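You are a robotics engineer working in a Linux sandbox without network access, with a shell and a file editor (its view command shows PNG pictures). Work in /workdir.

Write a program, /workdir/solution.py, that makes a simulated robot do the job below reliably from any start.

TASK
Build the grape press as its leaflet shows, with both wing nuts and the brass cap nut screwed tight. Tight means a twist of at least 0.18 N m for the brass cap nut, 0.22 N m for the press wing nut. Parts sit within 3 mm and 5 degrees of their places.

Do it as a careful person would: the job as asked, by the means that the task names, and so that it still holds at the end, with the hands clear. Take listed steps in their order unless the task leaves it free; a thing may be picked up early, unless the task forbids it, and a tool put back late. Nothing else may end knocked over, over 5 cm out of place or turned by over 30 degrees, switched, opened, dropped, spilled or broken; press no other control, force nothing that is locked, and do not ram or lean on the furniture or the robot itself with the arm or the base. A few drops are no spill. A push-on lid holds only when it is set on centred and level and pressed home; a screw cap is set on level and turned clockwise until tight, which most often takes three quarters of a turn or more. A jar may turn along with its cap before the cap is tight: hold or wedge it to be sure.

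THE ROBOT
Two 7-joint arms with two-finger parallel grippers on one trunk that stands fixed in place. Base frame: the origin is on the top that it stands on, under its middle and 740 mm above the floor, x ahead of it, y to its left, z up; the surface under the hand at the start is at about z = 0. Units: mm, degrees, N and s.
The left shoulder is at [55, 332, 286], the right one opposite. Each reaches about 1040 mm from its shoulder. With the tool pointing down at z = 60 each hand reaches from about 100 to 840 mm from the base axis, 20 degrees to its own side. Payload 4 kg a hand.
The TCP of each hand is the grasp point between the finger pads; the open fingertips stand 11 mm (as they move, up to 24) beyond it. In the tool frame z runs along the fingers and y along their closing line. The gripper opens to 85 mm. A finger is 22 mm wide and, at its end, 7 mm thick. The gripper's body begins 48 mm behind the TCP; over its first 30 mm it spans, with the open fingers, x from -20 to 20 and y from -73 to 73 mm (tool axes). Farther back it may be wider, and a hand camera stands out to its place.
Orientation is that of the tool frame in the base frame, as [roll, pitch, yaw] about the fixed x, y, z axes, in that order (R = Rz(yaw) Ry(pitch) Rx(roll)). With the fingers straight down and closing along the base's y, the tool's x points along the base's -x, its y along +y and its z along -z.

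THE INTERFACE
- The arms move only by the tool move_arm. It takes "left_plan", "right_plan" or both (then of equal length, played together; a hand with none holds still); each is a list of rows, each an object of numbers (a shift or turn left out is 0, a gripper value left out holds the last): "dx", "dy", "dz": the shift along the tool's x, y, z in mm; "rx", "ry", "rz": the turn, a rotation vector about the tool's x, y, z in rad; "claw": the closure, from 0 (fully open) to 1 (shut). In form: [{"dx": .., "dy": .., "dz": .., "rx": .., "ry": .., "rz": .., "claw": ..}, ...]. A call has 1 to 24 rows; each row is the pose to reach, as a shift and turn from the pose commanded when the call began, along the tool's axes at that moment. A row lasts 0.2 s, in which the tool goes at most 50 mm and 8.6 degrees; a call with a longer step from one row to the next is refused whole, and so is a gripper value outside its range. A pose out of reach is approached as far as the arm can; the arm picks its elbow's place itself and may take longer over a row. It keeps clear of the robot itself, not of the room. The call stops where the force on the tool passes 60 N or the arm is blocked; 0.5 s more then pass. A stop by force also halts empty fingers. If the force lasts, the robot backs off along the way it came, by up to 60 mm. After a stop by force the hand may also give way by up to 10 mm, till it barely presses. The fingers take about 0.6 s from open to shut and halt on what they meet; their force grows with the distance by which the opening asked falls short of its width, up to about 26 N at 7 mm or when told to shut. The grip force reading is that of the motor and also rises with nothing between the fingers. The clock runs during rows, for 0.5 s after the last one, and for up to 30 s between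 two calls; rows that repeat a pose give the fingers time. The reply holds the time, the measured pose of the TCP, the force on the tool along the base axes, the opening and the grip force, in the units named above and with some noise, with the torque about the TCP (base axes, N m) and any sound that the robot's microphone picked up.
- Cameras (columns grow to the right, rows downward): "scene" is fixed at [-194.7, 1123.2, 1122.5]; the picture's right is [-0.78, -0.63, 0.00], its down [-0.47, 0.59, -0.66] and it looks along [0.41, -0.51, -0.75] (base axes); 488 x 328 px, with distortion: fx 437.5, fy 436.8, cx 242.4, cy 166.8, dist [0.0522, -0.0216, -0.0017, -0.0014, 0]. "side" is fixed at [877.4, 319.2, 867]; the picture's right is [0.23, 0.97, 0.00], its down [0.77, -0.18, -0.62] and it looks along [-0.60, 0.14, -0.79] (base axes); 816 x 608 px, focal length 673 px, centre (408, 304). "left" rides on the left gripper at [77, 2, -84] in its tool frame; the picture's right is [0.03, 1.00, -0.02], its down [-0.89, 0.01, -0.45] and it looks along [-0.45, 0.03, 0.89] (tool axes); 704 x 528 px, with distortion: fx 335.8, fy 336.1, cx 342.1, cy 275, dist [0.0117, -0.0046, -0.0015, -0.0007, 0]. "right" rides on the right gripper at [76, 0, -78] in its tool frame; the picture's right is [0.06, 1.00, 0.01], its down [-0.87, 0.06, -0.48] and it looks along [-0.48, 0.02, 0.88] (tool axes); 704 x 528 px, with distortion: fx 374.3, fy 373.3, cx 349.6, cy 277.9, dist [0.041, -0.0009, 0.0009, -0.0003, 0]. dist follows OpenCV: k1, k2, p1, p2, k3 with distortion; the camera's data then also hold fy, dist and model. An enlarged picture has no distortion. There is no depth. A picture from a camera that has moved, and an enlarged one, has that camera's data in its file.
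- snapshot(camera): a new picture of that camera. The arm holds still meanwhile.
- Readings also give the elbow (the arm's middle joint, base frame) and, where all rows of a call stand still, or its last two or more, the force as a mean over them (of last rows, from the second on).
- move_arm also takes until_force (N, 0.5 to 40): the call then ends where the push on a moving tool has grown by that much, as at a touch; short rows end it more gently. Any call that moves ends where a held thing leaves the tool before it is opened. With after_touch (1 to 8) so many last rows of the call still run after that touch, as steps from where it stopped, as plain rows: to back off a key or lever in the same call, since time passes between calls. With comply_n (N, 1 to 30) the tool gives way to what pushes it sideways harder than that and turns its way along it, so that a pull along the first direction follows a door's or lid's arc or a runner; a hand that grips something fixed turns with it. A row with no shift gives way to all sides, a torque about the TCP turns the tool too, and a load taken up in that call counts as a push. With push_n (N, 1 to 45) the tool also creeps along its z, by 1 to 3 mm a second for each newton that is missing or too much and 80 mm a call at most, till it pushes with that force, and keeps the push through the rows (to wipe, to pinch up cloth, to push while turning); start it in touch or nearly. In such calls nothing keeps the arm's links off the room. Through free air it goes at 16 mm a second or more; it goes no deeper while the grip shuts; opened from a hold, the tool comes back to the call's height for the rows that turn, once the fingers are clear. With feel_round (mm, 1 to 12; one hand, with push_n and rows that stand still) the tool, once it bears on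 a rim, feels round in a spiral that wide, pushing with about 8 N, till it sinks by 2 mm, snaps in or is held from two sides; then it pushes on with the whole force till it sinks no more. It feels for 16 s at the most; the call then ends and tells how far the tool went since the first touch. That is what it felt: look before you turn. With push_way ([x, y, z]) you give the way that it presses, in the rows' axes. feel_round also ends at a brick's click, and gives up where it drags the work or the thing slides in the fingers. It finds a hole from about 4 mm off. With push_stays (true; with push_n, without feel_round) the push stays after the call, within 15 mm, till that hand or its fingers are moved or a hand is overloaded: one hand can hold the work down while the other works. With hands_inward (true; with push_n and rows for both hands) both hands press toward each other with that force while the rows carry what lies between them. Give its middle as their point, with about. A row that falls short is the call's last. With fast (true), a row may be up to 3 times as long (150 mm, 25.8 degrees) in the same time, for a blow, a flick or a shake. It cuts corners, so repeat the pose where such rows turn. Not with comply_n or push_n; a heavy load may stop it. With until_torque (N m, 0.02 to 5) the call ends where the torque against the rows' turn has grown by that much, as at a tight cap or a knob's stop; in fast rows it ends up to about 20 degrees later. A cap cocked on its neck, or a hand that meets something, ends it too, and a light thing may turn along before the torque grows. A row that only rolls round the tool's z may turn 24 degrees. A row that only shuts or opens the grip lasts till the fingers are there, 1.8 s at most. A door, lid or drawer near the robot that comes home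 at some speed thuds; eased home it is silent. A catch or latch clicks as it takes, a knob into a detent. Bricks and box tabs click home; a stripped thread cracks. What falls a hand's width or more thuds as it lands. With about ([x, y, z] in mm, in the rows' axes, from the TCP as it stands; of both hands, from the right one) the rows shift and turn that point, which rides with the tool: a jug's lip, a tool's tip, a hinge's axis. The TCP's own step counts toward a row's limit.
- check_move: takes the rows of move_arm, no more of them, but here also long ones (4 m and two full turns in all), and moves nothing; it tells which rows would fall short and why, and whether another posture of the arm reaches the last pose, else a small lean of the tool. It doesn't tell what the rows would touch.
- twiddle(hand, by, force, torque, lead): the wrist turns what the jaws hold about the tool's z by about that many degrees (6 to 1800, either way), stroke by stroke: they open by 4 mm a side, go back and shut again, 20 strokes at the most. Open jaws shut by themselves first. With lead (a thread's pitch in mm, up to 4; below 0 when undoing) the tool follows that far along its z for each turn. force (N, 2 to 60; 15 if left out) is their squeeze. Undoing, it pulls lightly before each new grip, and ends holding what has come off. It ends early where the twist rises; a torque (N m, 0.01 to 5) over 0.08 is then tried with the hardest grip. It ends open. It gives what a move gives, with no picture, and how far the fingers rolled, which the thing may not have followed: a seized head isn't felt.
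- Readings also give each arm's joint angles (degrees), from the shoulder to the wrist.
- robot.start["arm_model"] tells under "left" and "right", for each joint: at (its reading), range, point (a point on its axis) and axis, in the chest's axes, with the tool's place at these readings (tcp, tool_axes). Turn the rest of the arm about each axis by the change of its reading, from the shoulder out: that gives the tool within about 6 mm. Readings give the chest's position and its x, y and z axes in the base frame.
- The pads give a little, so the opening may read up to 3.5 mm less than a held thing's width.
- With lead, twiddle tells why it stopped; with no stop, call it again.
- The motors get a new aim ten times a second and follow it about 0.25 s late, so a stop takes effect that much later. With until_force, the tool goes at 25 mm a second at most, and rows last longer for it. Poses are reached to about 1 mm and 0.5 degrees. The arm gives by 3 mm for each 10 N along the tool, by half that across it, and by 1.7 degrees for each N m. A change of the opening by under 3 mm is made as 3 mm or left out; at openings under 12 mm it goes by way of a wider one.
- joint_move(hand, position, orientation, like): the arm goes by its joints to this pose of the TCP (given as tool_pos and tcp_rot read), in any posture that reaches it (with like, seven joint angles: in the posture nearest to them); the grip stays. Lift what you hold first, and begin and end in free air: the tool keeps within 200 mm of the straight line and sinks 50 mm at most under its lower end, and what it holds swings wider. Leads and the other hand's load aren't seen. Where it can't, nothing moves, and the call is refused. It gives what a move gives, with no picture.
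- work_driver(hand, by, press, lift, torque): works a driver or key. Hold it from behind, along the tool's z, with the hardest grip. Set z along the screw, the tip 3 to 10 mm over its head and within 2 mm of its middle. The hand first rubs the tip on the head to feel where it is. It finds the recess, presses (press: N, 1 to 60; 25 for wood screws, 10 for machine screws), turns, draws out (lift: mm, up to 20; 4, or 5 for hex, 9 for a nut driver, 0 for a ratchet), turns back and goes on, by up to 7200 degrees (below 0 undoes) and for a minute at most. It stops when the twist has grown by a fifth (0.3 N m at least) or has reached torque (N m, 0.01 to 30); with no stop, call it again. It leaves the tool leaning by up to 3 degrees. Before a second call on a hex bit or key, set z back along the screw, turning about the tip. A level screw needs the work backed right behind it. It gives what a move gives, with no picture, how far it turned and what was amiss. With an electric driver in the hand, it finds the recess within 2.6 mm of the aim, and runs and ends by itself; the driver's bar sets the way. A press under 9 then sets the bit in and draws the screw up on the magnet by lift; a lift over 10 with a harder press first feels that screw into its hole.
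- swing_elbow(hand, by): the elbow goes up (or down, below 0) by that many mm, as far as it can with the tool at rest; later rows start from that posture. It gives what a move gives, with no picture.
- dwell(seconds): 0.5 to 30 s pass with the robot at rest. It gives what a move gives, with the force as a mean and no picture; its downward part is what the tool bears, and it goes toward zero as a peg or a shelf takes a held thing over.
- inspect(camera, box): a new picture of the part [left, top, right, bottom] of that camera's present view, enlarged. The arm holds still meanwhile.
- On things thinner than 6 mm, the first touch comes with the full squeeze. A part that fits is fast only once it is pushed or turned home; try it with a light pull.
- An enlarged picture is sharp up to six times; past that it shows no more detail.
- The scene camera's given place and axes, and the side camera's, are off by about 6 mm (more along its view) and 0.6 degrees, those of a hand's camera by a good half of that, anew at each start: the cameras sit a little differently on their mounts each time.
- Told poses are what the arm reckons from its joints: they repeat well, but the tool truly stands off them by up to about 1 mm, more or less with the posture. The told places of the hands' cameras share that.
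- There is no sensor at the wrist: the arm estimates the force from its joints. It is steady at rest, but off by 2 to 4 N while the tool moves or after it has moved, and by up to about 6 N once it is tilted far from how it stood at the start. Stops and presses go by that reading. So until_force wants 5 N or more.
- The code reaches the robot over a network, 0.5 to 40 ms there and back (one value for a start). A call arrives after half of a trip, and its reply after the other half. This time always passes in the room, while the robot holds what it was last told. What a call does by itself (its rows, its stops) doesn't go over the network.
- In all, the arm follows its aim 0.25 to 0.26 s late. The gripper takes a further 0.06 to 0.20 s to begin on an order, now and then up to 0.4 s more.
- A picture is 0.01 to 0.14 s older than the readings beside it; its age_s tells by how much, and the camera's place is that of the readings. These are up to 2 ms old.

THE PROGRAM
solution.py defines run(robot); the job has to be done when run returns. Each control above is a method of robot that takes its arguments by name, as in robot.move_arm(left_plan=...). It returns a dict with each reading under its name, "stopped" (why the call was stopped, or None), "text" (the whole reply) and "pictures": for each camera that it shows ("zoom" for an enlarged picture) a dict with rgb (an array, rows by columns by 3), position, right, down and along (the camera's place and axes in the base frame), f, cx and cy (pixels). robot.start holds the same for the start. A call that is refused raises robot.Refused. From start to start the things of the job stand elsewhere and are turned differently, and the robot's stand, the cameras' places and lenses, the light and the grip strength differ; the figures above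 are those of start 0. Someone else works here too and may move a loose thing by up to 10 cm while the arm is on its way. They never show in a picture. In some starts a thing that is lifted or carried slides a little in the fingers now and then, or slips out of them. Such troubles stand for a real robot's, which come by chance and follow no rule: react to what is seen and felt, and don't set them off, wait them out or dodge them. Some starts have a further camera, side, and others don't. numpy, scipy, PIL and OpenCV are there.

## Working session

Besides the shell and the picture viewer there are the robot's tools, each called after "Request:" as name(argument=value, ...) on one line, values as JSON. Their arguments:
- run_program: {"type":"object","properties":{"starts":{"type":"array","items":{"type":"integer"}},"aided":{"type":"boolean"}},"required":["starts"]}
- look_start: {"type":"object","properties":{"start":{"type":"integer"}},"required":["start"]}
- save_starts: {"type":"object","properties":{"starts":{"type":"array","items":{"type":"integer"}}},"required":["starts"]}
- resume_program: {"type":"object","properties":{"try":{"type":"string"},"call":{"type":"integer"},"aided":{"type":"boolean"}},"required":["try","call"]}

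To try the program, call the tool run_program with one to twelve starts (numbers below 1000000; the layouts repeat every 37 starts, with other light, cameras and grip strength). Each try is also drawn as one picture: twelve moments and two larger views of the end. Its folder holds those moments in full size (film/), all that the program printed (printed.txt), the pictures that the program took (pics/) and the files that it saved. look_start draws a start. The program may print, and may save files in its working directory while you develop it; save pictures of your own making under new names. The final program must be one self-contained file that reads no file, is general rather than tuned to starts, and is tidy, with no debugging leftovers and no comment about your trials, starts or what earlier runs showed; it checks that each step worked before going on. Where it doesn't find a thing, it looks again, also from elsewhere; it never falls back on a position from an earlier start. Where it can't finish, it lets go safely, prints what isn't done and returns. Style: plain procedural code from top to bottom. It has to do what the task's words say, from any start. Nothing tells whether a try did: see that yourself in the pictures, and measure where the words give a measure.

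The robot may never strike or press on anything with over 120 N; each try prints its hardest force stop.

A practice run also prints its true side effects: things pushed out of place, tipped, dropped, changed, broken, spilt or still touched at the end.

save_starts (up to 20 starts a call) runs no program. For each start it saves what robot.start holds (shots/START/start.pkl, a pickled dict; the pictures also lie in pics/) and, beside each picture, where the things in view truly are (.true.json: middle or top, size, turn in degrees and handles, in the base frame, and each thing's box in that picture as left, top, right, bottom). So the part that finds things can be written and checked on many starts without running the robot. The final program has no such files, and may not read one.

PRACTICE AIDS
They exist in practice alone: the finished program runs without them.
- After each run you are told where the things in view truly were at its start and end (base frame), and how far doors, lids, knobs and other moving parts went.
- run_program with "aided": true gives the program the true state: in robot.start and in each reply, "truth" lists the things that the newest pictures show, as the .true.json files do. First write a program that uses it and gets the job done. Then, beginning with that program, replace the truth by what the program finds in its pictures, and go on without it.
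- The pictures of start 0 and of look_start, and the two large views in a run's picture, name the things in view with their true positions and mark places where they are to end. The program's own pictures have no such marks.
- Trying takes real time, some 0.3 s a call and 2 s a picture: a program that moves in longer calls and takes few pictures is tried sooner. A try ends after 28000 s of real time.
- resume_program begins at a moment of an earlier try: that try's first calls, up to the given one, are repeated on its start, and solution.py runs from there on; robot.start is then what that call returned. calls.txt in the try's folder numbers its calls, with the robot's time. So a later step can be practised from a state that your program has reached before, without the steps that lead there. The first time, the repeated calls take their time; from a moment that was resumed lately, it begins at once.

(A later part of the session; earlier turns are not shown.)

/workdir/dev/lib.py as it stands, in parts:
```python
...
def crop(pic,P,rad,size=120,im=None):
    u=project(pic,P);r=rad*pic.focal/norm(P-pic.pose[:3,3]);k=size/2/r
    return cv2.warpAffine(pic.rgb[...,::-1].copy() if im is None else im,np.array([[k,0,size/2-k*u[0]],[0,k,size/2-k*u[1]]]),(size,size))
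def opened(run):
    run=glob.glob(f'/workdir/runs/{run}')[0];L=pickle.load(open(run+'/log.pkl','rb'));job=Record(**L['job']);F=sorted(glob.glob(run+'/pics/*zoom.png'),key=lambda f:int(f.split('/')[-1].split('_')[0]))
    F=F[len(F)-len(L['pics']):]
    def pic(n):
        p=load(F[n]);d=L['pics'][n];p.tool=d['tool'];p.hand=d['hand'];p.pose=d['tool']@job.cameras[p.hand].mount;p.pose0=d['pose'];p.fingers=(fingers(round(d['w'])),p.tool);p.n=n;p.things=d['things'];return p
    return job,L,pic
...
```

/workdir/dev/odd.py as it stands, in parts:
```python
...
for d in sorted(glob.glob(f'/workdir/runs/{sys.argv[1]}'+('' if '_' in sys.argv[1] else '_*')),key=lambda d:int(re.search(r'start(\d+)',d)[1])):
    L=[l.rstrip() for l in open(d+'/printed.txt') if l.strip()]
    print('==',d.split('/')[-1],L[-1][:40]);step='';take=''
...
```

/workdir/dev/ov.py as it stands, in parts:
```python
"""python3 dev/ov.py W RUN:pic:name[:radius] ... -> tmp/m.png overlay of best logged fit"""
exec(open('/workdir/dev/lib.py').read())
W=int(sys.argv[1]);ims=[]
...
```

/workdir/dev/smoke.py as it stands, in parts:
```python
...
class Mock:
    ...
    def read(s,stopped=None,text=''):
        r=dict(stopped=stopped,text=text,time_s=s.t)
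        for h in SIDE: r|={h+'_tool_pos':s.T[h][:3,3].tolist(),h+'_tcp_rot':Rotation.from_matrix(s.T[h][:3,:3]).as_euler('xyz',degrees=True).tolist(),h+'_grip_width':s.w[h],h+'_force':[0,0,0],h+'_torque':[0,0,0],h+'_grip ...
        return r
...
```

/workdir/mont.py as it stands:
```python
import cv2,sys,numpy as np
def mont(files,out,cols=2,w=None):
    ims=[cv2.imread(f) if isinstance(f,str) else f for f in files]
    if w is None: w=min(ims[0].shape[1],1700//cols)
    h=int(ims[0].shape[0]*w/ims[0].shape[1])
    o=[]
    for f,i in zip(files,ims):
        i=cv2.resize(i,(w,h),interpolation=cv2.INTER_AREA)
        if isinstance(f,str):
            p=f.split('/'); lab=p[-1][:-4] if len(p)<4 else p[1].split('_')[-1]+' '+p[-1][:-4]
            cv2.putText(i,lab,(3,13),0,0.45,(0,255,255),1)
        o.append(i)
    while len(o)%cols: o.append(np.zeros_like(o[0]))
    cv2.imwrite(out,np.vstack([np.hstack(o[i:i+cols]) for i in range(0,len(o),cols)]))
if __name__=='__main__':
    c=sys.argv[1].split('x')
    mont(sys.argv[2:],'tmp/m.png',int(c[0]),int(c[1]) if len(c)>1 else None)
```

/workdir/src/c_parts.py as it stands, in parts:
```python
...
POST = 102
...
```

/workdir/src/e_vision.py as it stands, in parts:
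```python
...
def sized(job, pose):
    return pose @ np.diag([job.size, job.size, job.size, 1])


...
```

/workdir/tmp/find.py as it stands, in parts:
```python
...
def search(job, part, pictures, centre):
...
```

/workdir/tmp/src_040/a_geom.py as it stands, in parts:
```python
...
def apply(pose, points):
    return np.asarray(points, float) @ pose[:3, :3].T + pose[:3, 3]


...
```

View /workdir/tmp/m.png

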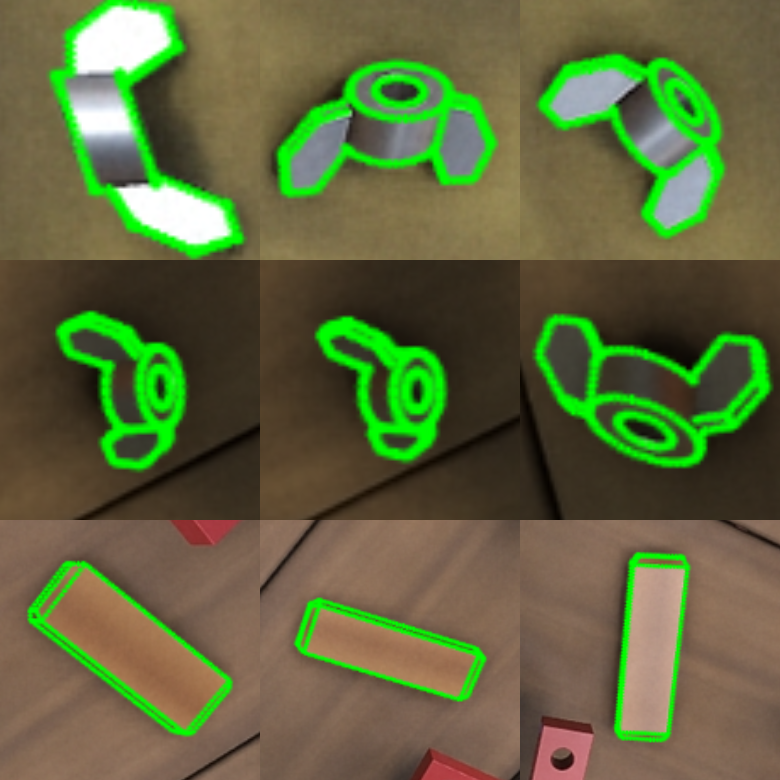

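```bash
cd /workdir && cat > tmp/t.py <<'EOF'
exec(open('dev/lib.py').read())
import re
ims=[]
for s in (19,21,25,27,30,15):
    run='041_start%d'%s;job,L,pic=opened(run);T=open('runs/'+run+'/printed.txt').read()
    col=[]
    for step,side in ((13,1),(16,-1)):
        m=re.search(r'   base p(\d+)',T[T.index('#%d '%step):])
        if not m: m=re.search(r'   base p(\d+)',T[T.index('#15 '):]);side=1
        n=int(m[1]);p=pic(n);B=[f for f in L['fits'] if f[0]==n][-1][3]
        col.append(crop(p,apply(sized(job,B),(side*POST,0,188)),16,215))
    ims.append(np.vstack(col))
cv2.imwrite('tmp/m.png',np.hstack(ims))
EOF
python3 tmp/t.py; grep -h -A8 -E 'TAKE (washer|wing nut|cap nut|handle)' runs/041_*/printed.txt | awk '/TAKE/{n=$5} /base p/{b=$0; sub(/.*sh/,"",b)} /short/{if(b!="")print n,$0,b; b=""}' | tr -s ' ' | sort | cut -c1-60 | paste - - - | head -30
```

```text
cap short 4.3 [ 0.3 -0.4] 0.54 [-0.2 -0.2 0.2] [-0. 0. 0.]	cap short 4.3 [-0.6 -0.4] 0.56 [ 1. -0.2 0. ] [ 0. 0. -0.1]	cap short 5.3 [-0.1 -0.1] 0.51 [ 0. -0.1 0.3] [-0. -0. 0.2]
cap short 5.7 [ 0.3 -0.2] 0.53 [-0. -0.2 0. ] [ 0. -0. 0.]	cap short 6.2 [-0.1 -0.5] 0.45 [-0.3 0.2 -0. ] [-0. -0. -0.1	cap short 6.5 [ 0.3 -0.2] 0.49 [-0.1 0.1 0.2] [ 0. 0. -0.2]
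cap short 7.2 [0.2 0.1] 0.52 [-0.5 -0. 0.1] [ 0. 0. -0.2]	cap short 7.5 [-0.2 -0.6] 0.47 [ 0.8 -0. 0. ] [ 0. 0. -0.2]	handle short -0.1 [-0.1 0.1] 0.26 [0.8 0.6 0.2] [-0. 0. 0.1]
handle short -0.4 [-0.1 0.5] 0.26 [0.2 0.8 0.1] [ 0. 0. -0.1	handle short -0.5 [0.3 0.1] 0.26 [0.2 0.8 0.3] [0. 0. 0.]	handle short 0.1 [-0.1 0.4] 0.37 [ 0.7 -0.3 0.2] [ 0. 0. -0.
handle short 0.3 [ 1.4 -0.4] 0.57 [ 1.4 -0.5 -0.1] [ 0. -0. 	handle short 1.1 [0.6 0.2] 0.29 [2.4 0.5 0.1] [0. 0. 0.]	handle short 20.1 [0.5 0.6] 0.53 [-1.7 0.2 0. ] [-0. 0. -0.1
handle short 3.8 [-0.2 0.3] 0.24 [-0.2 0.7 0.1] [-0. -0. 0.1	handle short 9.4 [0.5 0.6] 0.35 [-0.7 -0.2 0.2] [ 0. -0. -0.	washer short -0.0 [-0.2 -0.3] 0.08 [0.1 0. 0.1] [-0. 0. -0.1
washer short -0.3 [ 0.1 -0.3] 0.07 [-0.5 -0.2 0.1] [-0. -0. 	washer short -0.4 [ 0.1 -0.3] 0.27 [-0.7 0.2 0.1] [-0. 0. 0.	washer short -0.5 [ 0.1 -0.5] 0.28 [-0.6 -0.5 0. ] [0. 0. 0.
washer short 0.0 [ 0.6 -0.5] 0.26 [-1.1 -0.1 -0. ] [-0. 0. 0	washer short 0.2 [ 0.8 -0.2] 0.06 [-0.2 0.4 0.1] [-0. 0. -0.	washer short 0.2 [-0.1 0.6] 0.27 [ 0.8 -0.9 -0.1] [-0. -0. -
washer short 0.3 [ 0. -0.1] 0.08 [-0.4 -0.2 0.2] [-0. -0. -0	washer short 0.3 [ 0.4 -0.1] 0.07 [-0.4 0.5 0. ] [-0. -0. -0	washer short 0.3 [ 0.5 -0.4] 0.25 [0.5 0.2 0. ] [-0. -0. -0.
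washer short 0.3 [-0.4 0.3] 0.25 [-0.3 0. 0.1] [ 0. -0. -0.1	washer short 0.3 [-0.4 0.8] 0.28 [-0.4 -0.3 -0.2] [-0. 0. 0.	washer short 0.3 [0.2 0.1] 0.08 [-0.7 0.4 0.2] [-0. -0. -0.]
washer short 0.5 [ 0.5 -0.4] 0.07 [-0.8 0.3 0.1] [-0. -0. -0	washer short 0.5 [-0.6 -0.5] 0.04 [-0.6 -0.3 0.1] [ 0. -0. 0	washer short 0.5 [0.1 0.2] 0.08 [-0.1 0.9 0. ] [-0. -0. 0.1]
washer short 0.5 [0.4 0.1] 0.26 [ 0.7 0.6 -0.1] [ 0. -0. -0.	washer short 0.6 [ 0.4 -0.6] 0.29 [-0.1 1.5 -0.1] [ 0. -0. -	washer short 0.6 [-0.4 0.2] 0.33 [ 0.5 -0.5 -0.1] [ 0. -0. 0
washer short 0.6 [0.5 0.3] 0.28 [ 0.5 -0.1 -0.2] [ 0. 0. -0.	washer short 0.6 [0.6 0.1] 0.08 [-0.1 0.7 0.2] [-0. 0. -0.]	washer short 1.1 [-0.4 0.3] 0.29 [-0.2 -0.4 0.1] [ 0. -0. -0
wing short 10.1 [-0.2 -0.5] 0.30 [ 0.2 -0. -0. ] [ 0. -0. 0.	wing short 10.7 [-0.3 -0.8] 0.04 [-0. -0.2 0.1] [ 0. -0. 0.1	wing short 5.9 [-0.2 -0.7] 0.04 [0.3 0.2 0. ] [ 0. -0. 0.1]
wing short 6.0 [ 0.1 -0.2] 0.31 [ 0.4 -1. -0. ] [-0. 0. 0.1]	wing short 7.2 [-0.2 -0.5] 0.31 [-0.1 0.1 -0.1] [ 0. 0. -0.]	wing short 7.7 [-0.4 1.8] 0.26 [-0.4 -1.2 0. ] [0. 0. 0.1]
wing short 7.7 [-1.2 0.2] 0.09 [ 0.6 -1. 0.1] [ 0. -0. 0.6]	wing short 8.1 [-0.4 0. ] 0.28 [ 0.5 -0. -0. ] [-0. -0. 0.1]	wing short 8.4 [-0.1 -1. ] 0.30 [0.1 2. 0.1] [ 0. -0. -0.1]
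wing short 8.5 [-0.6 0.2] 0.09 [ 0.3 -0.3 0. ] [0. 0. 0.]	wing short 8.7 [-0.1 -0. ] 0.11 [ 0.6 -0.4 0. ] [0. 0. 0.]	wing short 8.8 [-0.2 -0.4] 0.32 [ 1.1 0.5 -0.1] [-0. 0. -0.1
wing short 9.1 [-0.1 -0.2] 0.30 [ 1.2 -0.2 -0.1] [-0. 0. 0.1	wing short 9.3 [-0.2 -0.1] 0.16 [-0.4 -0.1 -0.1] [-0. -0. -0	wing short 9.3 [-0.2 -0.5] 0.04 [-0.4 -0.8 0.1] [-0. -0. -0.
wing short 9.6 [-0.1 -0.4] 0.07 [0.6 0.5 0.1] [-0. 0. -0.]	wing short 9.7 [0. 0.2] 0.28 [-0.6 -0.6 0. ] [-0. -0. -0.]	wing short 9.8 [-0. -1.] 0.03 [0. 0. 0.] [ 0. 0. -0.]
```

View /workdir/tmp/m.png

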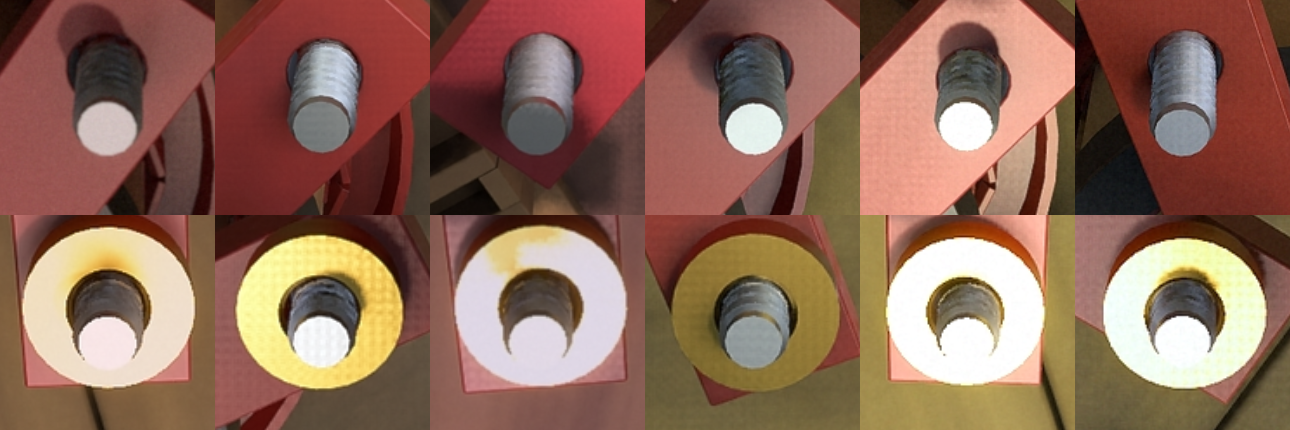

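```bash
cd /workdir && sed -n '/^#17/,$p' runs/041_start20/printed.txt | cut -c1-150 | grep -v '^ *$' | head -32;  grep -h "tight" runs/041_*/printed.txt | grep -v '^   tight True -0' | cut -c1-190
```

```text
#17 call 710 handle
[t1232 w1631 p187] TAKE handle (495.1 30.3 -9.3 y88.8 l0.0) left cost 0.9 w 16 tool (495.1 30.3 17.0 y88.8 l0.0) -> (357.7 117.8 198.8 y-84.9 l0.0)
   straighten left (365.5 22.4 360.1 y-75.5 l0.1) [ 88  25  68  79 -23  91  53] [44 17 -1 77  0 87 30] None 3.8s
   sight p187 True 0.50 sh 1.00 [-0.2  0.1 -0.9] [-0.  0. -0.]
   guide p188 0.43 sh 1.00 [-0.3  0.1  0.1] [-0.1  0.2  0.1]
   took t1252.3 True w 0.4 37.5 [0.4, 2.0, 0.5]
   base p189 0.64 sh 0.35 [-0.7 -0.2  0.2] [ 0.  -0.  -0.2]
   held p191 0.38 sh 0.95 [-0.1  0.  -0.5] [ 0.   0.1 -0.1] w 0.4
   !send c733 t1269.0 left 10 until_force row 10: touch (358.6 116.9 208.7 y-85.0 l0.4) 
   short 9.4 [0.5 0.6]
   base p192 0.63 sh 0.35 [0.  0.1 0.2] [ 0.  -0.   0.2]
   held p194 0.40 sh 0.95 [-0.1 -0.  -0.2] [0.  0.2 0. ] w 0.4
   !send c740 t1275.8 left 10 until_force row 10: touch (359.3 116.4 209.6 y-85.0 l0.7) 
   short 9.8 [-0.2  0. ]
   base p195 0.63 sh 0.36 [ 0.1 -0.1  0.2] [ 0.  -0.   0.1]
   held p197 0.41 sh 0.95 [0.  0.  0.1] [ 0. -0. -0.] w 0.4
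   short -1.6 [0.7 0.9]
   sight p198 True 0.49 sh 0.96 [-0.2 -0.8 -0.5] [-0.4 -0.  -0. ]
#18 call 751 cap nut
[t1286 w1703 p199] TAKE cap nut (71.5 -108.0 -8.8 y0.0 l0.0) left cost 1.3 w 24 tool (71.5 -108.0 17.2 y-100.0 l0.0) -> (358.0 117.3 212.2 y55.2 l0.0)
   sight p199 True 0.75 sh 1.00 [-0.2 -0.6 -0.6] [ 0. -0.  0.]
   guide p200 0.75 sh 1.00 [-0.2  0.  -0.2] [ 0.1 -0.  -2. ]
   took t1298.3 True w 0.2 38.0 [0.3, 1.1, 1.2]
   base p201 0.44 sh 0.56 [ 1.  -0.2  0. ] [ 0.   0.  -0.1]
   held p203 0.62 sh 0.86 [-0.  -0.  -0.7] [0.4 0.  0. ] w 0.2
   short 4.3 [-0.6 -0.4]
   tight True the twist at the wrist rose to the torque asked for
   sight p204 True 0.74 sh 0.87 [ 0.2 -1.4  0.2] [ 0.2  1.4 -0. ]
[t1486 w2066 p205] END
   tight True 8.3/11/57 7.4/0/58 6.8/0/61 6.4/1/62 5.2/0/61 4.5/0/61 4.1/0/59 3.0/0/61 2.5/0/62 1.6/0/63 0.6/0/63 -0.0/1/61 -0.4/21/58 -0.3/36/60 0.2/35/72
   tight True 9.6/1/69 9.1/1/73 8.2/1/68 7.5/1/71 6.9/1/70 6.3/0/74 5.3/0/76 4.6/0/70 3.8/0/75 3.0/1/74 2.4/0/74 1.6/1/72 1.0/0/71 0.4/1/69 0.1/36/67 0.1/37/66
   tight True 9.9/0/72 9.2/0/74 8.4/0/72 7.6/0/70 7.0/1/71 6.2/0/70 5.6/0/71 4.7/1/74 4.0/0/75 3.2/0/73 2.5/0/73 1.9/1/73 1.0/0/71 0.3/0/73 0.3/37/64 -0.1/37/65
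   tight True the twist at the wrist rose to the torque asked for
   tight True 9.5/0/59 9.1/1/55 8.5/1/52 7.6/1/51 7.0/0/56 5.9/1/54 5.2/0/54 4.1/1/54 3.5/0/53 2.8/1/53 2.1/1/57 1.2/0/58 0.4/1/54 -0.1/35/49 0.3/33/49 0.2/33/50
   tight True 9.9/0/60 9.2/0/55 8.6/0/56 7.9/0/56 7.0/0/56 6.1/0/58 5.5/0/58 4.9/0/59 4.2/0/58 3.1/0/60 2.7/0/58 1.8/0/61 1.1/0/60 0.4/27/53 0.6/33/50
   tight True the twist at the wrist rose to the torque asked for
   tight True 9.0/0/66 8.5/0/64 7.6/0/62 6.9/0/65 6.4/0/64 5.8/0/66 4.7/0/66 3.8/0/67 3.1/0/64 2.4/0/65 1.7/0/68 1.0/0/64 0.3/0/63 -0.2/35/64 -0.2/37/63
   tight True 8.9/-8/69 8.3/1/65 7.6/1/63 6.7/0/62 5.9/0/62 5.1/0/63 4.5/0/66 3.7/0/64 2.6/0/66 2.1/0/66 1.5/0/68 0.5/0/66 -0.4/0/63 -0.3/35/65 -0.4/35/59
   tight True the twist at the wrist rose to the torque asked for
   tight True 7.1/-2/59 6.5/0/59 5.8/0/60 5.0/0/57 3.9/0/59 3.4/0/65 2.8/0/65 1.9/0/63 1.0/0/64 0.2/1/59 0.1/37/52 -0.0/37/49
   tight True 6.8/2/60 6.1/1/65 5.2/0/64 4.4/1/65 4.1/0/64 3.1/0/62 2.3/0/64 1.7/0/65 0.9/0/63 0.2/1/62 0.2/37/61 0.0/35/59
   tight True the twist at the wrist rose to the torque asked for
   tight True 6.9/0/69 6.2/0/70 5.4/0/68 4.7/0/66 3.9/0/67 3.3/1/66 2.4/0/68 2.0/0/72 1.0/0/71 0.3/1/64 0.0/33/63 -0.0/35/63
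   tight True 7.0/22/67 6.8/0/61 6.1/0/60 5.2/0/60 4.5/0/62 3.9/0/62 2.9/0/61 2.3/0/63 1.5/0/63 0.9/0/67 0.0/0/62 -0.7/0/61 -1.1/23/64 -1.3/34/59 -1.6/25/60
   tight True 7.9/23/56 7.4/0/67 6.9/21/64 6.5/22/67 5.7/0/67 5.1/0/65 4.1/0/66 3.5/0/67 3.0/0/67 2.0/1/67 1.3/1/70 0.5/1/70 -0.2/0/68 -0.3/37/66 -0.1/32/67
   tight True 8.2/22/70 7.8/0/67 7.1/1/71 6.5/1/72 5.8/0/72 4.9/0/75 4.2/1/73 3.6/1/75 2.9/0/74 2.0/0/74 1.1/1/73 0.5/0/70 0.1/36/68 0.4/38/68
   tight True 8.1/21/71 7.3/0/81 6.7/1/77 6.1/0/79 5.3/0/77 4.7/0/76 3.8/1/77 3.1/0/78 2.4/0/76 1.5/0/77 1.1/0/75 0.5/1/74 0.1/32/62 -0.1/35/59
   tight True the twist at the wrist rose to the torque asked for
   tight True 8.8/-1/71 8.0/0/70 7.5/0/70 6.5/0/70 6.2/0/67 5.4/0/70 4.5/0/68 3.7/1/70 3.0/0/68 2.1/0/74 1.3/0/73 0.6/0/70 -0.2/0/68 -0.3/34/58 -0.4/35/60
   tight True 9.1/0/70 8.2/0/68 7.3/0/68 6.5/0/67 5.4/0/69 5.0/0/70 4.2/0/67 3.5/0/67 2.5/0/70 1.6/1/67 1.1/0/69 0.0/0/70 -0.5/0/67 -0.7/34/68 -0.8/34/65
   tight True the twist at the wrist rose to the torque asked for
   tight True 7.4/1/67 6.7/0/68 5.9/0/68 4.9/0/65 4.0/0/65 3.7/0/68 2.8/0/68 2.0/0/70 1.4/0/69 0.4/0/68 -0.0/22/66 0.4/36/67 0.1/35/69
   tight True 7.5/-5/67 6.9/0/70 6.1/0/70 5.4/0/72 4.5/0/69 4.0/0/70 3.2/0/72 2.7/0/72 1.7/0/71 0.9/0/69 0.3/21/66 0.5/37/61 0.5/36/69
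   tight True the twist at the wrist rose to the torque asked for
   tight True 6.7/-8/69 5.9/1/68 5.5/1/71 4.5/2/72 3.9/0/73 2.9/0/75 2.1/2/73 1.7/1/72 0.8/1/69 0.1/8/70 0.5/33/66 0.2/34/67
   tight True 6.7/3/70 6.3/0/70 5.4/0/72 5.0/0/72 4.2/0/73 3.5/1/72 2.3/0/72 1.9/0/73 1.0/0/72 0.2/7/69 0.6/34/67 0.4/35/67
   tight True the twist at the wrist rose to the torque asked for
```

```bash
cd /workdir && ls src dev tmp | head -120 && wc -l src/* && cat src/a_geom.py src/b_shapes.py
```

```text
dev:
basic.py
cr.py
dims.py
e1.py
e2.py
e3.py
e3head.py
e4.py
e5.py
e6head.py
e7.py
e8.py
ed.py
kin.py
lib.py
mkres.py
models0.py
odd.py
ortho_all.py
ov.py
p.sh
smoke.py
smoke.sh
stats.py
t1.py
t10.py
t11.py
t12.py
t13.py
t14.py
t2.py
t3.py
t4.py
t5.py
t6.py
t7.py
t8.py
t9.py
v.py
x_hoop.py
x_log.py
x_survey.py

src:
a_geom.py
b_shapes.py
c_parts.py
d_arms.py
e_vision.py
f_survey.py
g_plan.py
h_run.py

tmp:
a.png
a.py
b.png
base.pkl
base2.pkl
cand0.pkl
cand1.pkl
cand17.pkl
cand2.pkl
cand26.pkl
cand3.pkl
cand4.pkl
cand5.pkl
cand6.pkl
cand7.pkl
cand8.pkl
cand9.pkl
e.py
ed1.py
ed2.py
ed3.py
find.py
m.png
m1.png
m2.png
o0
o1
side0.png
side12.png
side16.png
side4.png
side8.png
src_040
t.py
x_res.py
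x_u.py
   69 src/a_geom.py
  107 src/b_shapes.py
  106 src/c_parts.py
  187 src/d_arms.py
  196 src/e_vision.py
  251 src/f_survey.py
  144 src/g_plan.py
  328 src/h_run.py
 1388 total
"""Builds the grape press: strainer, ten staves, hoop, crossbar, washers, wing nuts, handle, cap nut.

Things are found and measured by fitting edge models to the pictures of the hand cameras.
Poses are 4 x 4 matrices in the base frame; lengths are in mm and angles in degrees.
"""
import contextlib
import functools
import itertools
from types import SimpleNamespace as Record

import cv2
import numpy as np
from numpy.linalg import inv, norm
from scipy import fft
from scipy.optimize import least_squares
from scipy.spatial import ConvexHull
from scipy.spatial.transform import Rotation


# ---------------------------------------------------------------- poses

def shift(x=0.0, y=0.0, z=0.0):
    pose = np.eye(4)
    pose[:3, 3] = x, y, z
    return pose


def turn(x=0.0, y=0.0, z=0.0):
    """The turn by a rotation vector."""
    pose = np.eye(4)
    pose[:3, :3] = cv2.Rodrigues(np.radians(np.array([x, y, z], float)))[0]
    return pose


def apply(pose, points):
    return np.asarray(points, float) @ pose[:3, :3].T + pose[:3, 3]


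def turn_of(pose):
    return Rotation.from_matrix(pose[:3, :3]).as_rotvec(degrees=True)


def yaw_of(pose):
    return np.degrees(np.arctan2(pose[1, 0], pose[0, 0]))


def lean_of(pose):
    return np.degrees(np.arccos(np.clip(pose[2, 2], -1, 1)))


def is_near(a, b, distance, angle):
    return norm((a - b)[:3, 3]) < distance and norm(turn_of(inv(a) @ b)) < angle


def wrap(angle, period=360):
    return (angle + period / 2) % period - period / 2


def swing(a, b):
    """The smallest turn that takes direction a to direction b, as a rotation vector."""
    axis = np.cross(a, b)
    return axis / max(norm(axis), 1e-9) * np.degrees(np.arctan2(norm(axis), np.dot(a, b)))


def nudged(pose, step):
    """The pose, shifted and turned along its own axes."""
    return pose @ shift(*step[:3]) @ turn(*step[3:6])


# ---------------------------------------------------------------- shapes

def block(corners, pose=np.eye(4)):
    """A convex solid: its face planes and its edges."""
    corners = apply(pose, corners)
    hull = ConvexHull(corners)
    edges = []
    for face, others in enumerate(hull.neighbors):
        for other in others[others > face]:
            if hull.equations[face, :3] @ hull.equations[other, :3] < 0.99:
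                edges.append(corners[np.intersect1d(hull.simplices[face], hull.simplices[other])])
    return Record(planes=np.unique(hull.equations.round(5), axis=0), edges=edges, profile=None)


def loft(*levels, pose=np.eye(4)):
    """A convex solid through the rectangles (x0, x1, y0, y1, z)."""
    return block([(x, y, z) for x0, x1, y0, y1, z in levels for x in (x0, x1) for y in (y0, y1)], pose)


def box(x0, x1, y0, y1, z0, z1, pose=np.eye(4)):
    return loft((x0, x1, y0, y1, z0), (x0, x1, y0, y1, z1), pose=pose)


def lathe(*profile, x=0.0, y=0.0, smooth=()):
    """An upright solid of revolution through the points (radius, z); the smooth ones show no edge."""
    return Record(profile=np.array(profile, float), centre=np.array([x, y, 0.0]), smooth=smooth)


def shape(solids, spacing):
    """Solids with points along their edges, and the edges' directions there."""
    points, ways = [], []
    for solid in solids:
        if solid.profile is None:
            for a, b in solid.edges:
                count = int(norm(b - a) / spacing + 0.5)
                points += [a + (b - a) * (i + 0.5) / count for i in range(count)]
                ways += [(b - a) / norm(b - a)] * count
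            continue
        for index, (radius, z) in enumerate(solid.profile):
            if radius > 0 and index not in solid.smooth:
                for a in np.linspace(0, 2 * np.pi, max(int(2 * np.pi * radius / spacing), min(int(5 * radius), 24)), False):
                    points.append(solid.centre + (radius * np.cos(a), radius * np.sin(a), z))
                    ways.append((-np.sin(a), np.cos(a), 0))
    points = np.array(points)
    return Record(solids=solids, spacing=spacing, points=points, ways=np.array(ways),
                  footprint=ConvexHull(points[:, :2]).equations,
                  bounds=box(*np.array([points.min(0) - 1, points.max(0) + 1]).T.ravel()))


def outline(form, eye):
    """The edge points of a shape and the points on the contours of its round solids, seen from eye."""
    points, ways = [form.points], [form.ways]
    for solid in form.solids:
        if solid.profile is None:
            continue
        x, y, z = eye - solid.centre
        for (r0, z0), (r1, z1) in zip(solid.profile, solid.profile[1:]):
            count = int(abs(z1 - z0) / form.spacing + 0.5)
            cosine = (r0 + (r1 - r0) * (z - z0) / (z1 - z0)) / (np.hypot(x, y) + 1e-9) if count else 1
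            if abs(cosine) < 1:
                for a in np.arctan2(y, x) + np.arccos(cosine) * np.array([-1, 1]):
                    low, high = (solid.centre + (r * np.cos(a), r * np.sin(a), h) for r, h in ((r0, z0), (r1, z1)))
                    points.append(low + np.outer((np.arange(count) + 0.5) / count, high - low))
                    ways.append(np.tile((high - low) / norm(high - low), (count, 1)))
    return np.vstack(points), np.vstack(ways)


def hides(solid, points, eye):
    """Which of the points lie behind the solid, seen from eye."""
    ray = eye - points
    length = norm(ray, axis=1, keepdims=True)
    ray = ray / length
    with np.errstate(all="ignore"):
        if solid.profile is None:
            rate = ray @ solid.planes[:, :3].T + 1e-12
            meet = -(points @ solid.planes[:, :3].T + solid.planes[:, 3] + 0.05) / rate
            enter = np.where(rate < 0, meet, 0).max(1)
            return enter < np.where(rate > 0, meet, length).min(1)
        x, y, z = (points - solid.centre).T[:, :, None]
        u, v, w = ray.T[:, :, None]
        (r0, z0), (dr, dz) = solid.profile[:-1].T, np.diff(solid.profile, axis=0).T
        dz = np.where(dz == 0, 1e-3, dz)
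        radius, growth = r0 + dr * (z - z0) / dz, dr * w / dz
        a, b, c = u * u + v * v - growth ** 2, x * u + y * v - radius * growth, x * x + y * y - radius ** 2
        hidden = np.zeros(len(points), bool)
        for sign in (-1, 1):
            meet = (-b + sign * np.sqrt(b * b - a * c)) / a
            share = (z + meet * w - z0) / dz
            hidden |= ((meet > 0.3) & (meet < length) & (share >= 0) & (share <= 1)).any(1)
        return hidden


def hidden_by(bodies, points, eye):
    """Which of the points lie behind one of the bodies, each a shape with its pose and size."""
    hidden = np.zeros(len(points), bool)
    for form, placing in bodies:
        back = inv(placing)
        local, local_eye = apply(back, points), apply(back, eye)
        open_ = np.flatnonzero(~hidden & hides(form.bounds, local, local_eye))
        for solid in form.solids:
            if len(open_):
                behind = hides(solid, local[open_], local_eye)
                hidden[open_[behind]] = True
                open_ = open_[~behind]
    return hidden
```

```bash
cd /workdir && cat src/c_parts.py src/d_arms.py
```

```text
# ---------------------------------------------------------------- the parts, at their nominal size

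POST = 102
SLOT_RADIUS = 58.1
FLOOR = 30
STUD_PITCH, SPINDLE_PITCH = 1.5, 1.0


def base_shape():
    solids = [lathe((0, 27), (87, 27), (87, 42), (84, 42), (84, FLOOR), (0, FLOOR))]
    for slot in range(10):
        at = turn(z=36 * slot)
        solids += [loft((63.5, 67.5, -20.6, 20.6, FLOOR), (63.5, 67.5, -20.6, 20.6, 47), (65.5, 67.5, -20.6, 20.6, 50), pose=at),
                   loft((49.8, 52.7, -11, 11, FLOOR), (49.8, 52.7, -11, 11, 47), (49.8, 50.7, -11, 11, 50), pose=at),
                   block([(x, side * y, z) for x, y in ((54.7, 2.56), (64.7, 5.7)) for side in (-1, 1) for z in (FLOOR, 50)],
                         at @ turn(z=18))]
    for side in (-1, 1):
        solids += [lathe((8, 42), (8, 158.8), (6.8, 160), (4.8, 160), (4.8, 193.3), (4, 195), (0, 195), x=side * POST),
                   box(side * 86, side * 115, -13.5, 13.5, 25, 42)]
    return shape(solids, 4)


def rack_shape():
    solids = [box(-60, 60, -105, 105, 0, 9.5)]
    for row in range(-2, 3):
        solids += [box(-55, 55, side * 6, side * 12.6, 9.5, 31.5, shift(y=42 * row)) for side in (-1, 1)]
        solids += [box(x0, x1, -6, 6, 9.5, 31.5, shift(y=42 * row)) for x0, x1 in ((-55, -48.8), (-17.3, 17.3), (48.8, 55))]
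    return shape(solids, 4)


def stave_solid(pose=np.eye(4)):
    return loft((-11.5, 11.5, -2.5, 2.5, 0), (-14, 14, -5, 5, 4.2), (-14, 14, -5, 5, 95.8), (-11.5, 11.5, -2.5, 2.5, 100), pose=pose)


def hoop_shape():
    return shape([lathe((69.5, 0), (68.2, 15), (53, 15), (53, 13), (65.2, 13), (68.5, 0)),
                  box(-12, 12, 58.3, 62.7, 15, 32.4), box(-12, 12, -62.7, -58.3, 15, 32.4)], 3)


def crossbar_shape():
    return shape([lathe((47, 0), (47, 4.5), (8, 14), (8, 41), (18, 41), (18, 65), (17, 66), (8, 66), (8, 78), (0, 78)),
                  box(-118, 118, -13, 13, 44, 60),
                  loft((-4.5, 4.5, -4.5, 4.5, 78), (-4.5, 4.5, -4.5, 4.5, 89.3), (-2.6, 2.6, -2.6, 2.6, 92)),
                  lathe((2.8, 92), (2.8, 100), (2, 101), (0, 101)),
                  lathe((5.85, 60.1), (0, 60.1), x=POST), lathe((5.85, 60.1), (0, 60.1), x=-POST)], 3)


def handle_shape():
    solids = []
    for side in (-1, 1):
        solids += [box(side * 5.3, side * 44, -8.7, 8.7, 0, 14), box(-5.3, 5.3, side * 5.3, side * 8.7, 0, 14),
                   lathe((11, 0), (11, 13), (10, 13.9), (0, 13.9), x=side * 50)]
    return shape(solids, 2)


def ring(radius, height):
    return lathe((5.4, 0), (radius, 0), (radius, height), (6.2, height), (5.4, height - 0.8), (5.4, 0), smooth=(5,))


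def wing_nut_shape():
    wing = (8.5, 1.8), (18, 4.6), (24, 14), (22, 22.6), (15.2, 22.6), (8.5, 10.5)
    return shape([ring(11, 11)] + [block([(side * x, y, z) for x, z in wing for y in (-1.9, 1.9)]) for side in (-1, 1)], 1.5)


RACK_SEATS = [shift(33 * side, 42 * row, 10) for row in range(-2, 3) for side in (-1, 1)]
SHAPES = {
    "base": base_shape(),
    "rack": rack_shape(),
    "full rack": shape(rack_shape().solids + [stave_solid(seat) for seat in RACK_SEATS], 4),
    "stave": shape([stave_solid()], 2),
    "strainer": shape([lathe((45, 0), (47.1, 2), (47.1, 3), (46.1, 4), (6.9, 4), (6.9, 22.9), (5.8, 24), (0, 24), smooth=(0,))], 3),
    "hoop": hoop_shape(),
    "crossbar": crossbar_shape(),
    "washer": shape([ring(12.5, 8)], 1.5),
    "wing nut": wing_nut_shape(),
    "handle": handle_shape(),
    "cap nut": shape([lathe((13, 0), (13, 13), (10.4, 15.7), (5.9, 18.1), (0, 19), smooth=(2, 3))], 1.5),
}


def grip(centre, width, room, yaws=(0, 180)):
    """A place to take a part: its width there, how far below it the fingertips may go, and the tool's yaws."""
    return Record(centre=np.array(centre, float), width=width, room=room, yaws=yaws)


def kind(radius, period, cell, sure, grips=(), lead=0, lookalike=0, hover=85):
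    """period: the turn that leaves it unchanged; cell: the grid to seek it on; sure: the score of a true sighting;
    lead: how far it slides to its seat; lookalike: the turn that leaves it almost unchanged; hover: how high
    over its seat it is looked at."""
    return Record(radius=radius, period=period, cell=cell, sure=sure, grips=grips, lead=lead, lookalike=lookalike, hover=hover)


ANY_YAW = range(0, 360, 20)
PARTS = {
    "base": kind(115, 180, 3, 0.25, lookalike=36),
    "full rack": kind(120, 180, 2.5, 0.25),
    "crossbar": kind(118, 180, 3, 0.3, [grip((0, 0, 56), 36, 14)], lead=35),
    "hoop": kind(70, 180, 2, 0.45, [grip((0, side * 60.5, 26), 5, 9.5) for side in (-1, 1)], lead=13, lookalike=12),
    "strainer": kind(47, 0, 2, 0.45, [grip((0, 0, 15), 14, 9, ANY_YAW)], lead=20),
    "handle": kind(61, 180, 2, 0.3, [grip((0, 0, 9), 17.4, 6.5)], lead=23),
    "wing nut": kind(24, 180, 1.2, 0.25, [grip((0, 0, 7), 22, 4.5), grip((0, 0, 15), 48, 12, (90, 270))], lead=11),
    "washer": kind(12.5, 0, 1.2, 0.4, [grip((0, 0, 6), 25, 4.2, ANY_YAW)], lead=19),
    "cap nut": kind(13, 0, 1.2, 0.4, [grip((0, 0, 8), 26, 5.5, ANY_YAW)], lead=9),
    "stave": kind(14, 180, 1.2, 0.33, [grip((0, 0, 86), 10, 14), grip((0, 0, 86), 28, 14, (90, 270))], lead=21, hover=145),
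}

# ---------------------------------------------------------------- the arms

SIDE = {"left": 1, "right": -1}
SHOULDER = {hand: np.array([60, 330 * side, 285.7]) for hand, side in SIDE.items()}
UPPER_ARM, FOREARM, WRIST_TO_TCP = 420.8, 314.4, 309.5
DOWN = turn(x=180)
TRAVEL_HEIGHT = 360
MAST_BEARING = -97
WRIST_SOLIDS = [box(-40, 40, -40, 40, -350, -100), box(38, 103, -20, 20, -125, -76), box(-62, -34, -25, 25, -124, -84),
                box(0, 79, -47, 47, -170, -138)]
COLUMNS = shape([lathe(*[(57, z) for z in range(0, 750, 15)], x=60, y=330 * side) for side in SIDE.values()]
                + [lathe(*[(60, z) for z in range(0, 101, 20)])]
                + [lathe((28, z), (28, z + 15), x=10 - z / 4) for z in range(100, 700, 30)], 12)


def fingertip(width):
    """How far the fingertips stand beyond the TCP at an opening."""
    return np.sqrt(57 ** 2 - (width / 2 - 6) ** 2) - 33


@functools.cache
def fingers(width):
    """The shape of the palm and the fingers in the tool frame."""
    y, tip = width / 2, fingertip(width)
    solids = [box(-20, 20, -45, 45, -102, -48)]
    for side in (turn(), turn(z=180)):
        solids += [box(-11, 11, y, y + 7.5, tip - 38, tip, side), box(-8, 8, y + 7, y + 14.5, tip - 40, tip - 6, side),
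                   loft((-14, 14, y + 1, y + 17, tip - 38), (-14, 14, y, y + 32, tip - 47), (-20, 20, y, 74, -62),
                        (-20, 20, y, 70, -98), pose=side)]
    return shape(solids, 20)


def opening(job, hand):
    return job.reading[hand + "_grip_width"]


def tool_pose(job, hand):
    pose = shift(*job.reading[hand + "_tool_pos"])
    pose[:3, :3] = Rotation.from_euler("xyz", job.reading[hand + "_tcp_rot"], degrees=True).as_matrix()
    return pose


def posture(hand, pose):
    """The elbow's bend, the forearm's roll, the wrist's bend and the hand's roll at a tool pose."""
    x, y, z = apply(pose, (0, 0, -WRIST_TO_TCP)) - SHOULDER[hand]
    elbow = np.arccos(np.clip((x * x + y * y + z * z - UPPER_ARM ** 2 - FOREARM ** 2) / (2 * UPPER_ARM * FOREARM), -1, 1))
    slope = np.arctan2(np.hypot(x, y), z) + np.arctan2(UPPER_ARM * np.sin(elbow), FOREARM + UPPER_ARM * np.cos(elbow))
    axes = turn(y=-np.degrees(slope)) @ turn(z=-np.degrees(np.arctan2(y, x))) @ pose
    return np.degrees([elbow, np.arctan2(axes[1, 2], axes[0, 2]), np.arccos(axes[2, 2]), np.arctan2(-axes[2, 1], axes[2, 0])])


def leeway(hand, pose):
    """The angle that is left to the nearest joint limit; it is negative out of reach."""
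    elbow, forearm, wrist, roll = posture(hand, pose)
    return min(elbow - 14, 142 - elbow, 100 - abs(forearm), wrist - 14, 114 - wrist, 158 - abs(roll))


def to_polar(hand, pose, roll=None):
    """A tool pose as bearing and distance from the shoulder, height, two leans and twist."""
    x, y = pose[:2, 3] - SHOULDER[hand][:2]
    bearing = np.degrees(np.arctan2(y, x))
    axes = turn(z=-bearing) @ pose
    lean = swing((0, 0, -1), axes[:3, 2])
    roll = posture(hand, pose)[3] if roll is None else roll
    return np.array([bearing, np.hypot(x, y), pose[2, 3], *lean[:2], wrap(yaw_of(turn(*-lean) @ axes) + roll) - roll])


def from_polar(hand, polar):
    bearing, distance, height, lean_x, lean_y, twist = polar
    return shift(*SHOULDER[hand][:2]) @ turn(z=bearing) @ shift(distance, 0, height) @ turn(lean_x, lean_y) @ turn(z=twist) @ DOWN


def raised(hand, polar, height):
    """The polar pose lifted to a height: upright at the top, within reach and clear of the robot."""
    if polar[2] > height - 5:
        return polar
    share = np.clip((height - 150) / (TRAVEL_HEIGHT - 150), 0, 1)
    x, y = from_polar(hand, polar)[:2, 3] - SHOULDER[hand][:2]
    if y * SIDE[hand] < -150:
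        x += share * max(0, 175 - x)
    distance = np.hypot(x, y)
    polar = np.array([np.degrees(np.arctan2(y, x)), distance + share * max(0, 200 - distance), height,
                      *polar[3:5] * (1 - share), np.clip(polar[5], -155 - 25 * (1 - share), 155 + 25 * (1 - share))])
    while polar[1] > 400 and (np.array([-1, 0, 1, 0]) * posture(hand, from_polar(hand, polar)) > [-16, 0, 113, 0]).any():
        polar[1] -= 5
    return polar


def route(job, hand, goal):
    """The legs of the way to the goal, each a list of tool poses: up if need be, across, and down if need be."""
    start = to_polar(hand, tool_pose(job, hand), job.reading[hand + "_joint angles"][6] * SIDE[hand])
    end = to_polar(hand, goal)
    heights = np.linspace(150, TRAVEL_HEIGHT, 5)
    up, down = ([polar] + [raised(hand, polar, height) for height in heights] for polar in (start, end))
    middle = (up[-1] + down[-1]) / 2
    sweep = abs(up[-1][0] - down[-1][0])
    bulge = max(middle[1] * np.cos(np.radians(sweep / 2)), min(7 * sweep, 330)) - middle[1]
    across = [up[-1] + (down[-1] - up[-1]) * t + np.array([0, 4 * t * (1 - t) * bulge, 0, 0, 0, 0]) for t in np.linspace(0, 1, 13)]
    for polar in across[1:-1]:
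        polar[1] = min(polar[1], 200 + 17 * max(0, polar[0] * SIDE[hand] - MAST_BEARING))
    return [paced([from_polar(hand, polar) for a, b in zip(leg, leg[1:]) for polar in np.linspace(a, b, int(norm(a - b)) + 2)])
            for leg in (up, across, down[::-1]) if norm(leg[0] - leg[-1]) > 0]


def line(start, goal):
    step = inv(start) @ goal
    return [nudged(start, np.r_[step[:3, 3], turn_of(step)] * t) for t in np.linspace(0, 1, 200)]


def paced(path, stride=40):
    """A finely spaced path thinned out to one pose for each row."""
    steps = [inv(a) @ b for a, b in zip(path, path[1:])]
    done = np.cumsum([0] + [max(norm(step[:3, 3]) / stride, norm(turn_of(step)) / 6.5) + 1e-6 for step in steps])
    marks = np.linspace(0, done[-1], int(done[-1]) + 2)[1:]
    return [path[round(index)] for index in np.interp(marks, done, range(len(path)))]


def rows_from(origin, poses):
    steps = [inv(origin) @ pose for pose in poses]
    return [dict(zip(("dx", "dy", "dz", "rx", "ry", "rz"), np.r_[step[:3, 3], np.radians(turn_of(step))].round(5).tolist()))
            for step in steps]


def send(job, hand, rows, **options):
    """Plays the rows and tells whether they ran to their end."""
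    job.reading = job.robot.move_arm(**{hand + "_plan": rows}, **options)
    return not job.reading["stopped"]


def follow(job, hand, poses, **options):
    """Goes through the poses, one for each row, and tells whether nothing stopped the tool or kept it from the last."""
    if not is_near(tool_pose(job, hand), poses[0], 49, 8.5):
        poses = paced(line(tool_pose(job, hand), poses[0])) + poses[1:]
    origins = [tool_pose(job, hand), *poses]
    if not all(send(job, hand, rows_from(origins[first], poses[first:first + 24]), **options) for first in range(0, len(poses), 24)):
        return False
    return "out of reach" not in job.reading["text"] or is_near(tool_pose(job, hand), poses[-1], 2, 1.5)


def straighten(job, hand):
    """Brings the elbow back over the line from the shoulder to the wrist, once it has drifted far from there."""
    if abs(job.reading[hand + "_joint angles"][2]) < 65:
        return
    x, y, _ = apply(tool_pose(job, hand), (0, 0, -WRIST_TO_TCP)) - SHOULDER[hand]
    elbow, _, wrist, roll = posture(hand, tool_pose(job, hand)).tolist()
    with contextlib.suppress(job.robot.Refused):
        job.reading = job.robot.joint_move(
            hand=hand, position=job.reading[hand + "_tool_pos"], orientation=job.reading[hand + "_tcp_rot"],
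            like=[-SIDE[hand] * float(np.degrees(np.arctan2(y, x))), 20, 0, elbow, 0, wrist, SIDE[hand] * roll])


def travel(job, hand, goal):
    """Goes up, across and down to the goal, and tells whether the tool got there."""
    for _ in range(2):
        for leg in route(job, hand, goal):
            if tool_pose(job, hand)[2, 3] > TRAVEL_HEIGHT - 40:
                straighten(job, hand)
            if not follow(job, hand, leg):
                break
        else:
            return True
        if job.reading["stopped"]:
            break
    return False


def move(job, hand, goal, stride=40, **options):
    return follow(job, hand, paced(line(tool_pose(job, hand), goal), stride), **options)


def set_opening(job, hand, width):
    send(job, hand, [{"claw": float(np.clip(1 - width / 85, 0, 1))}])


def park(job, hand):
    rest = from_polar(hand, (72 * SIDE[hand], 350, 400, 0, 0, 0))
    if norm((tool_pose(job, hand) - rest)[:3, 3]) > 30:
        travel(job, hand, rest)


def visit(job, hand, goal):
    """Takes one hand to the goal, with the other one out of its way."""
    park(job, "left" if hand == "right" else "right")
    job.hand = hand
    return travel(job, hand, goal)
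```

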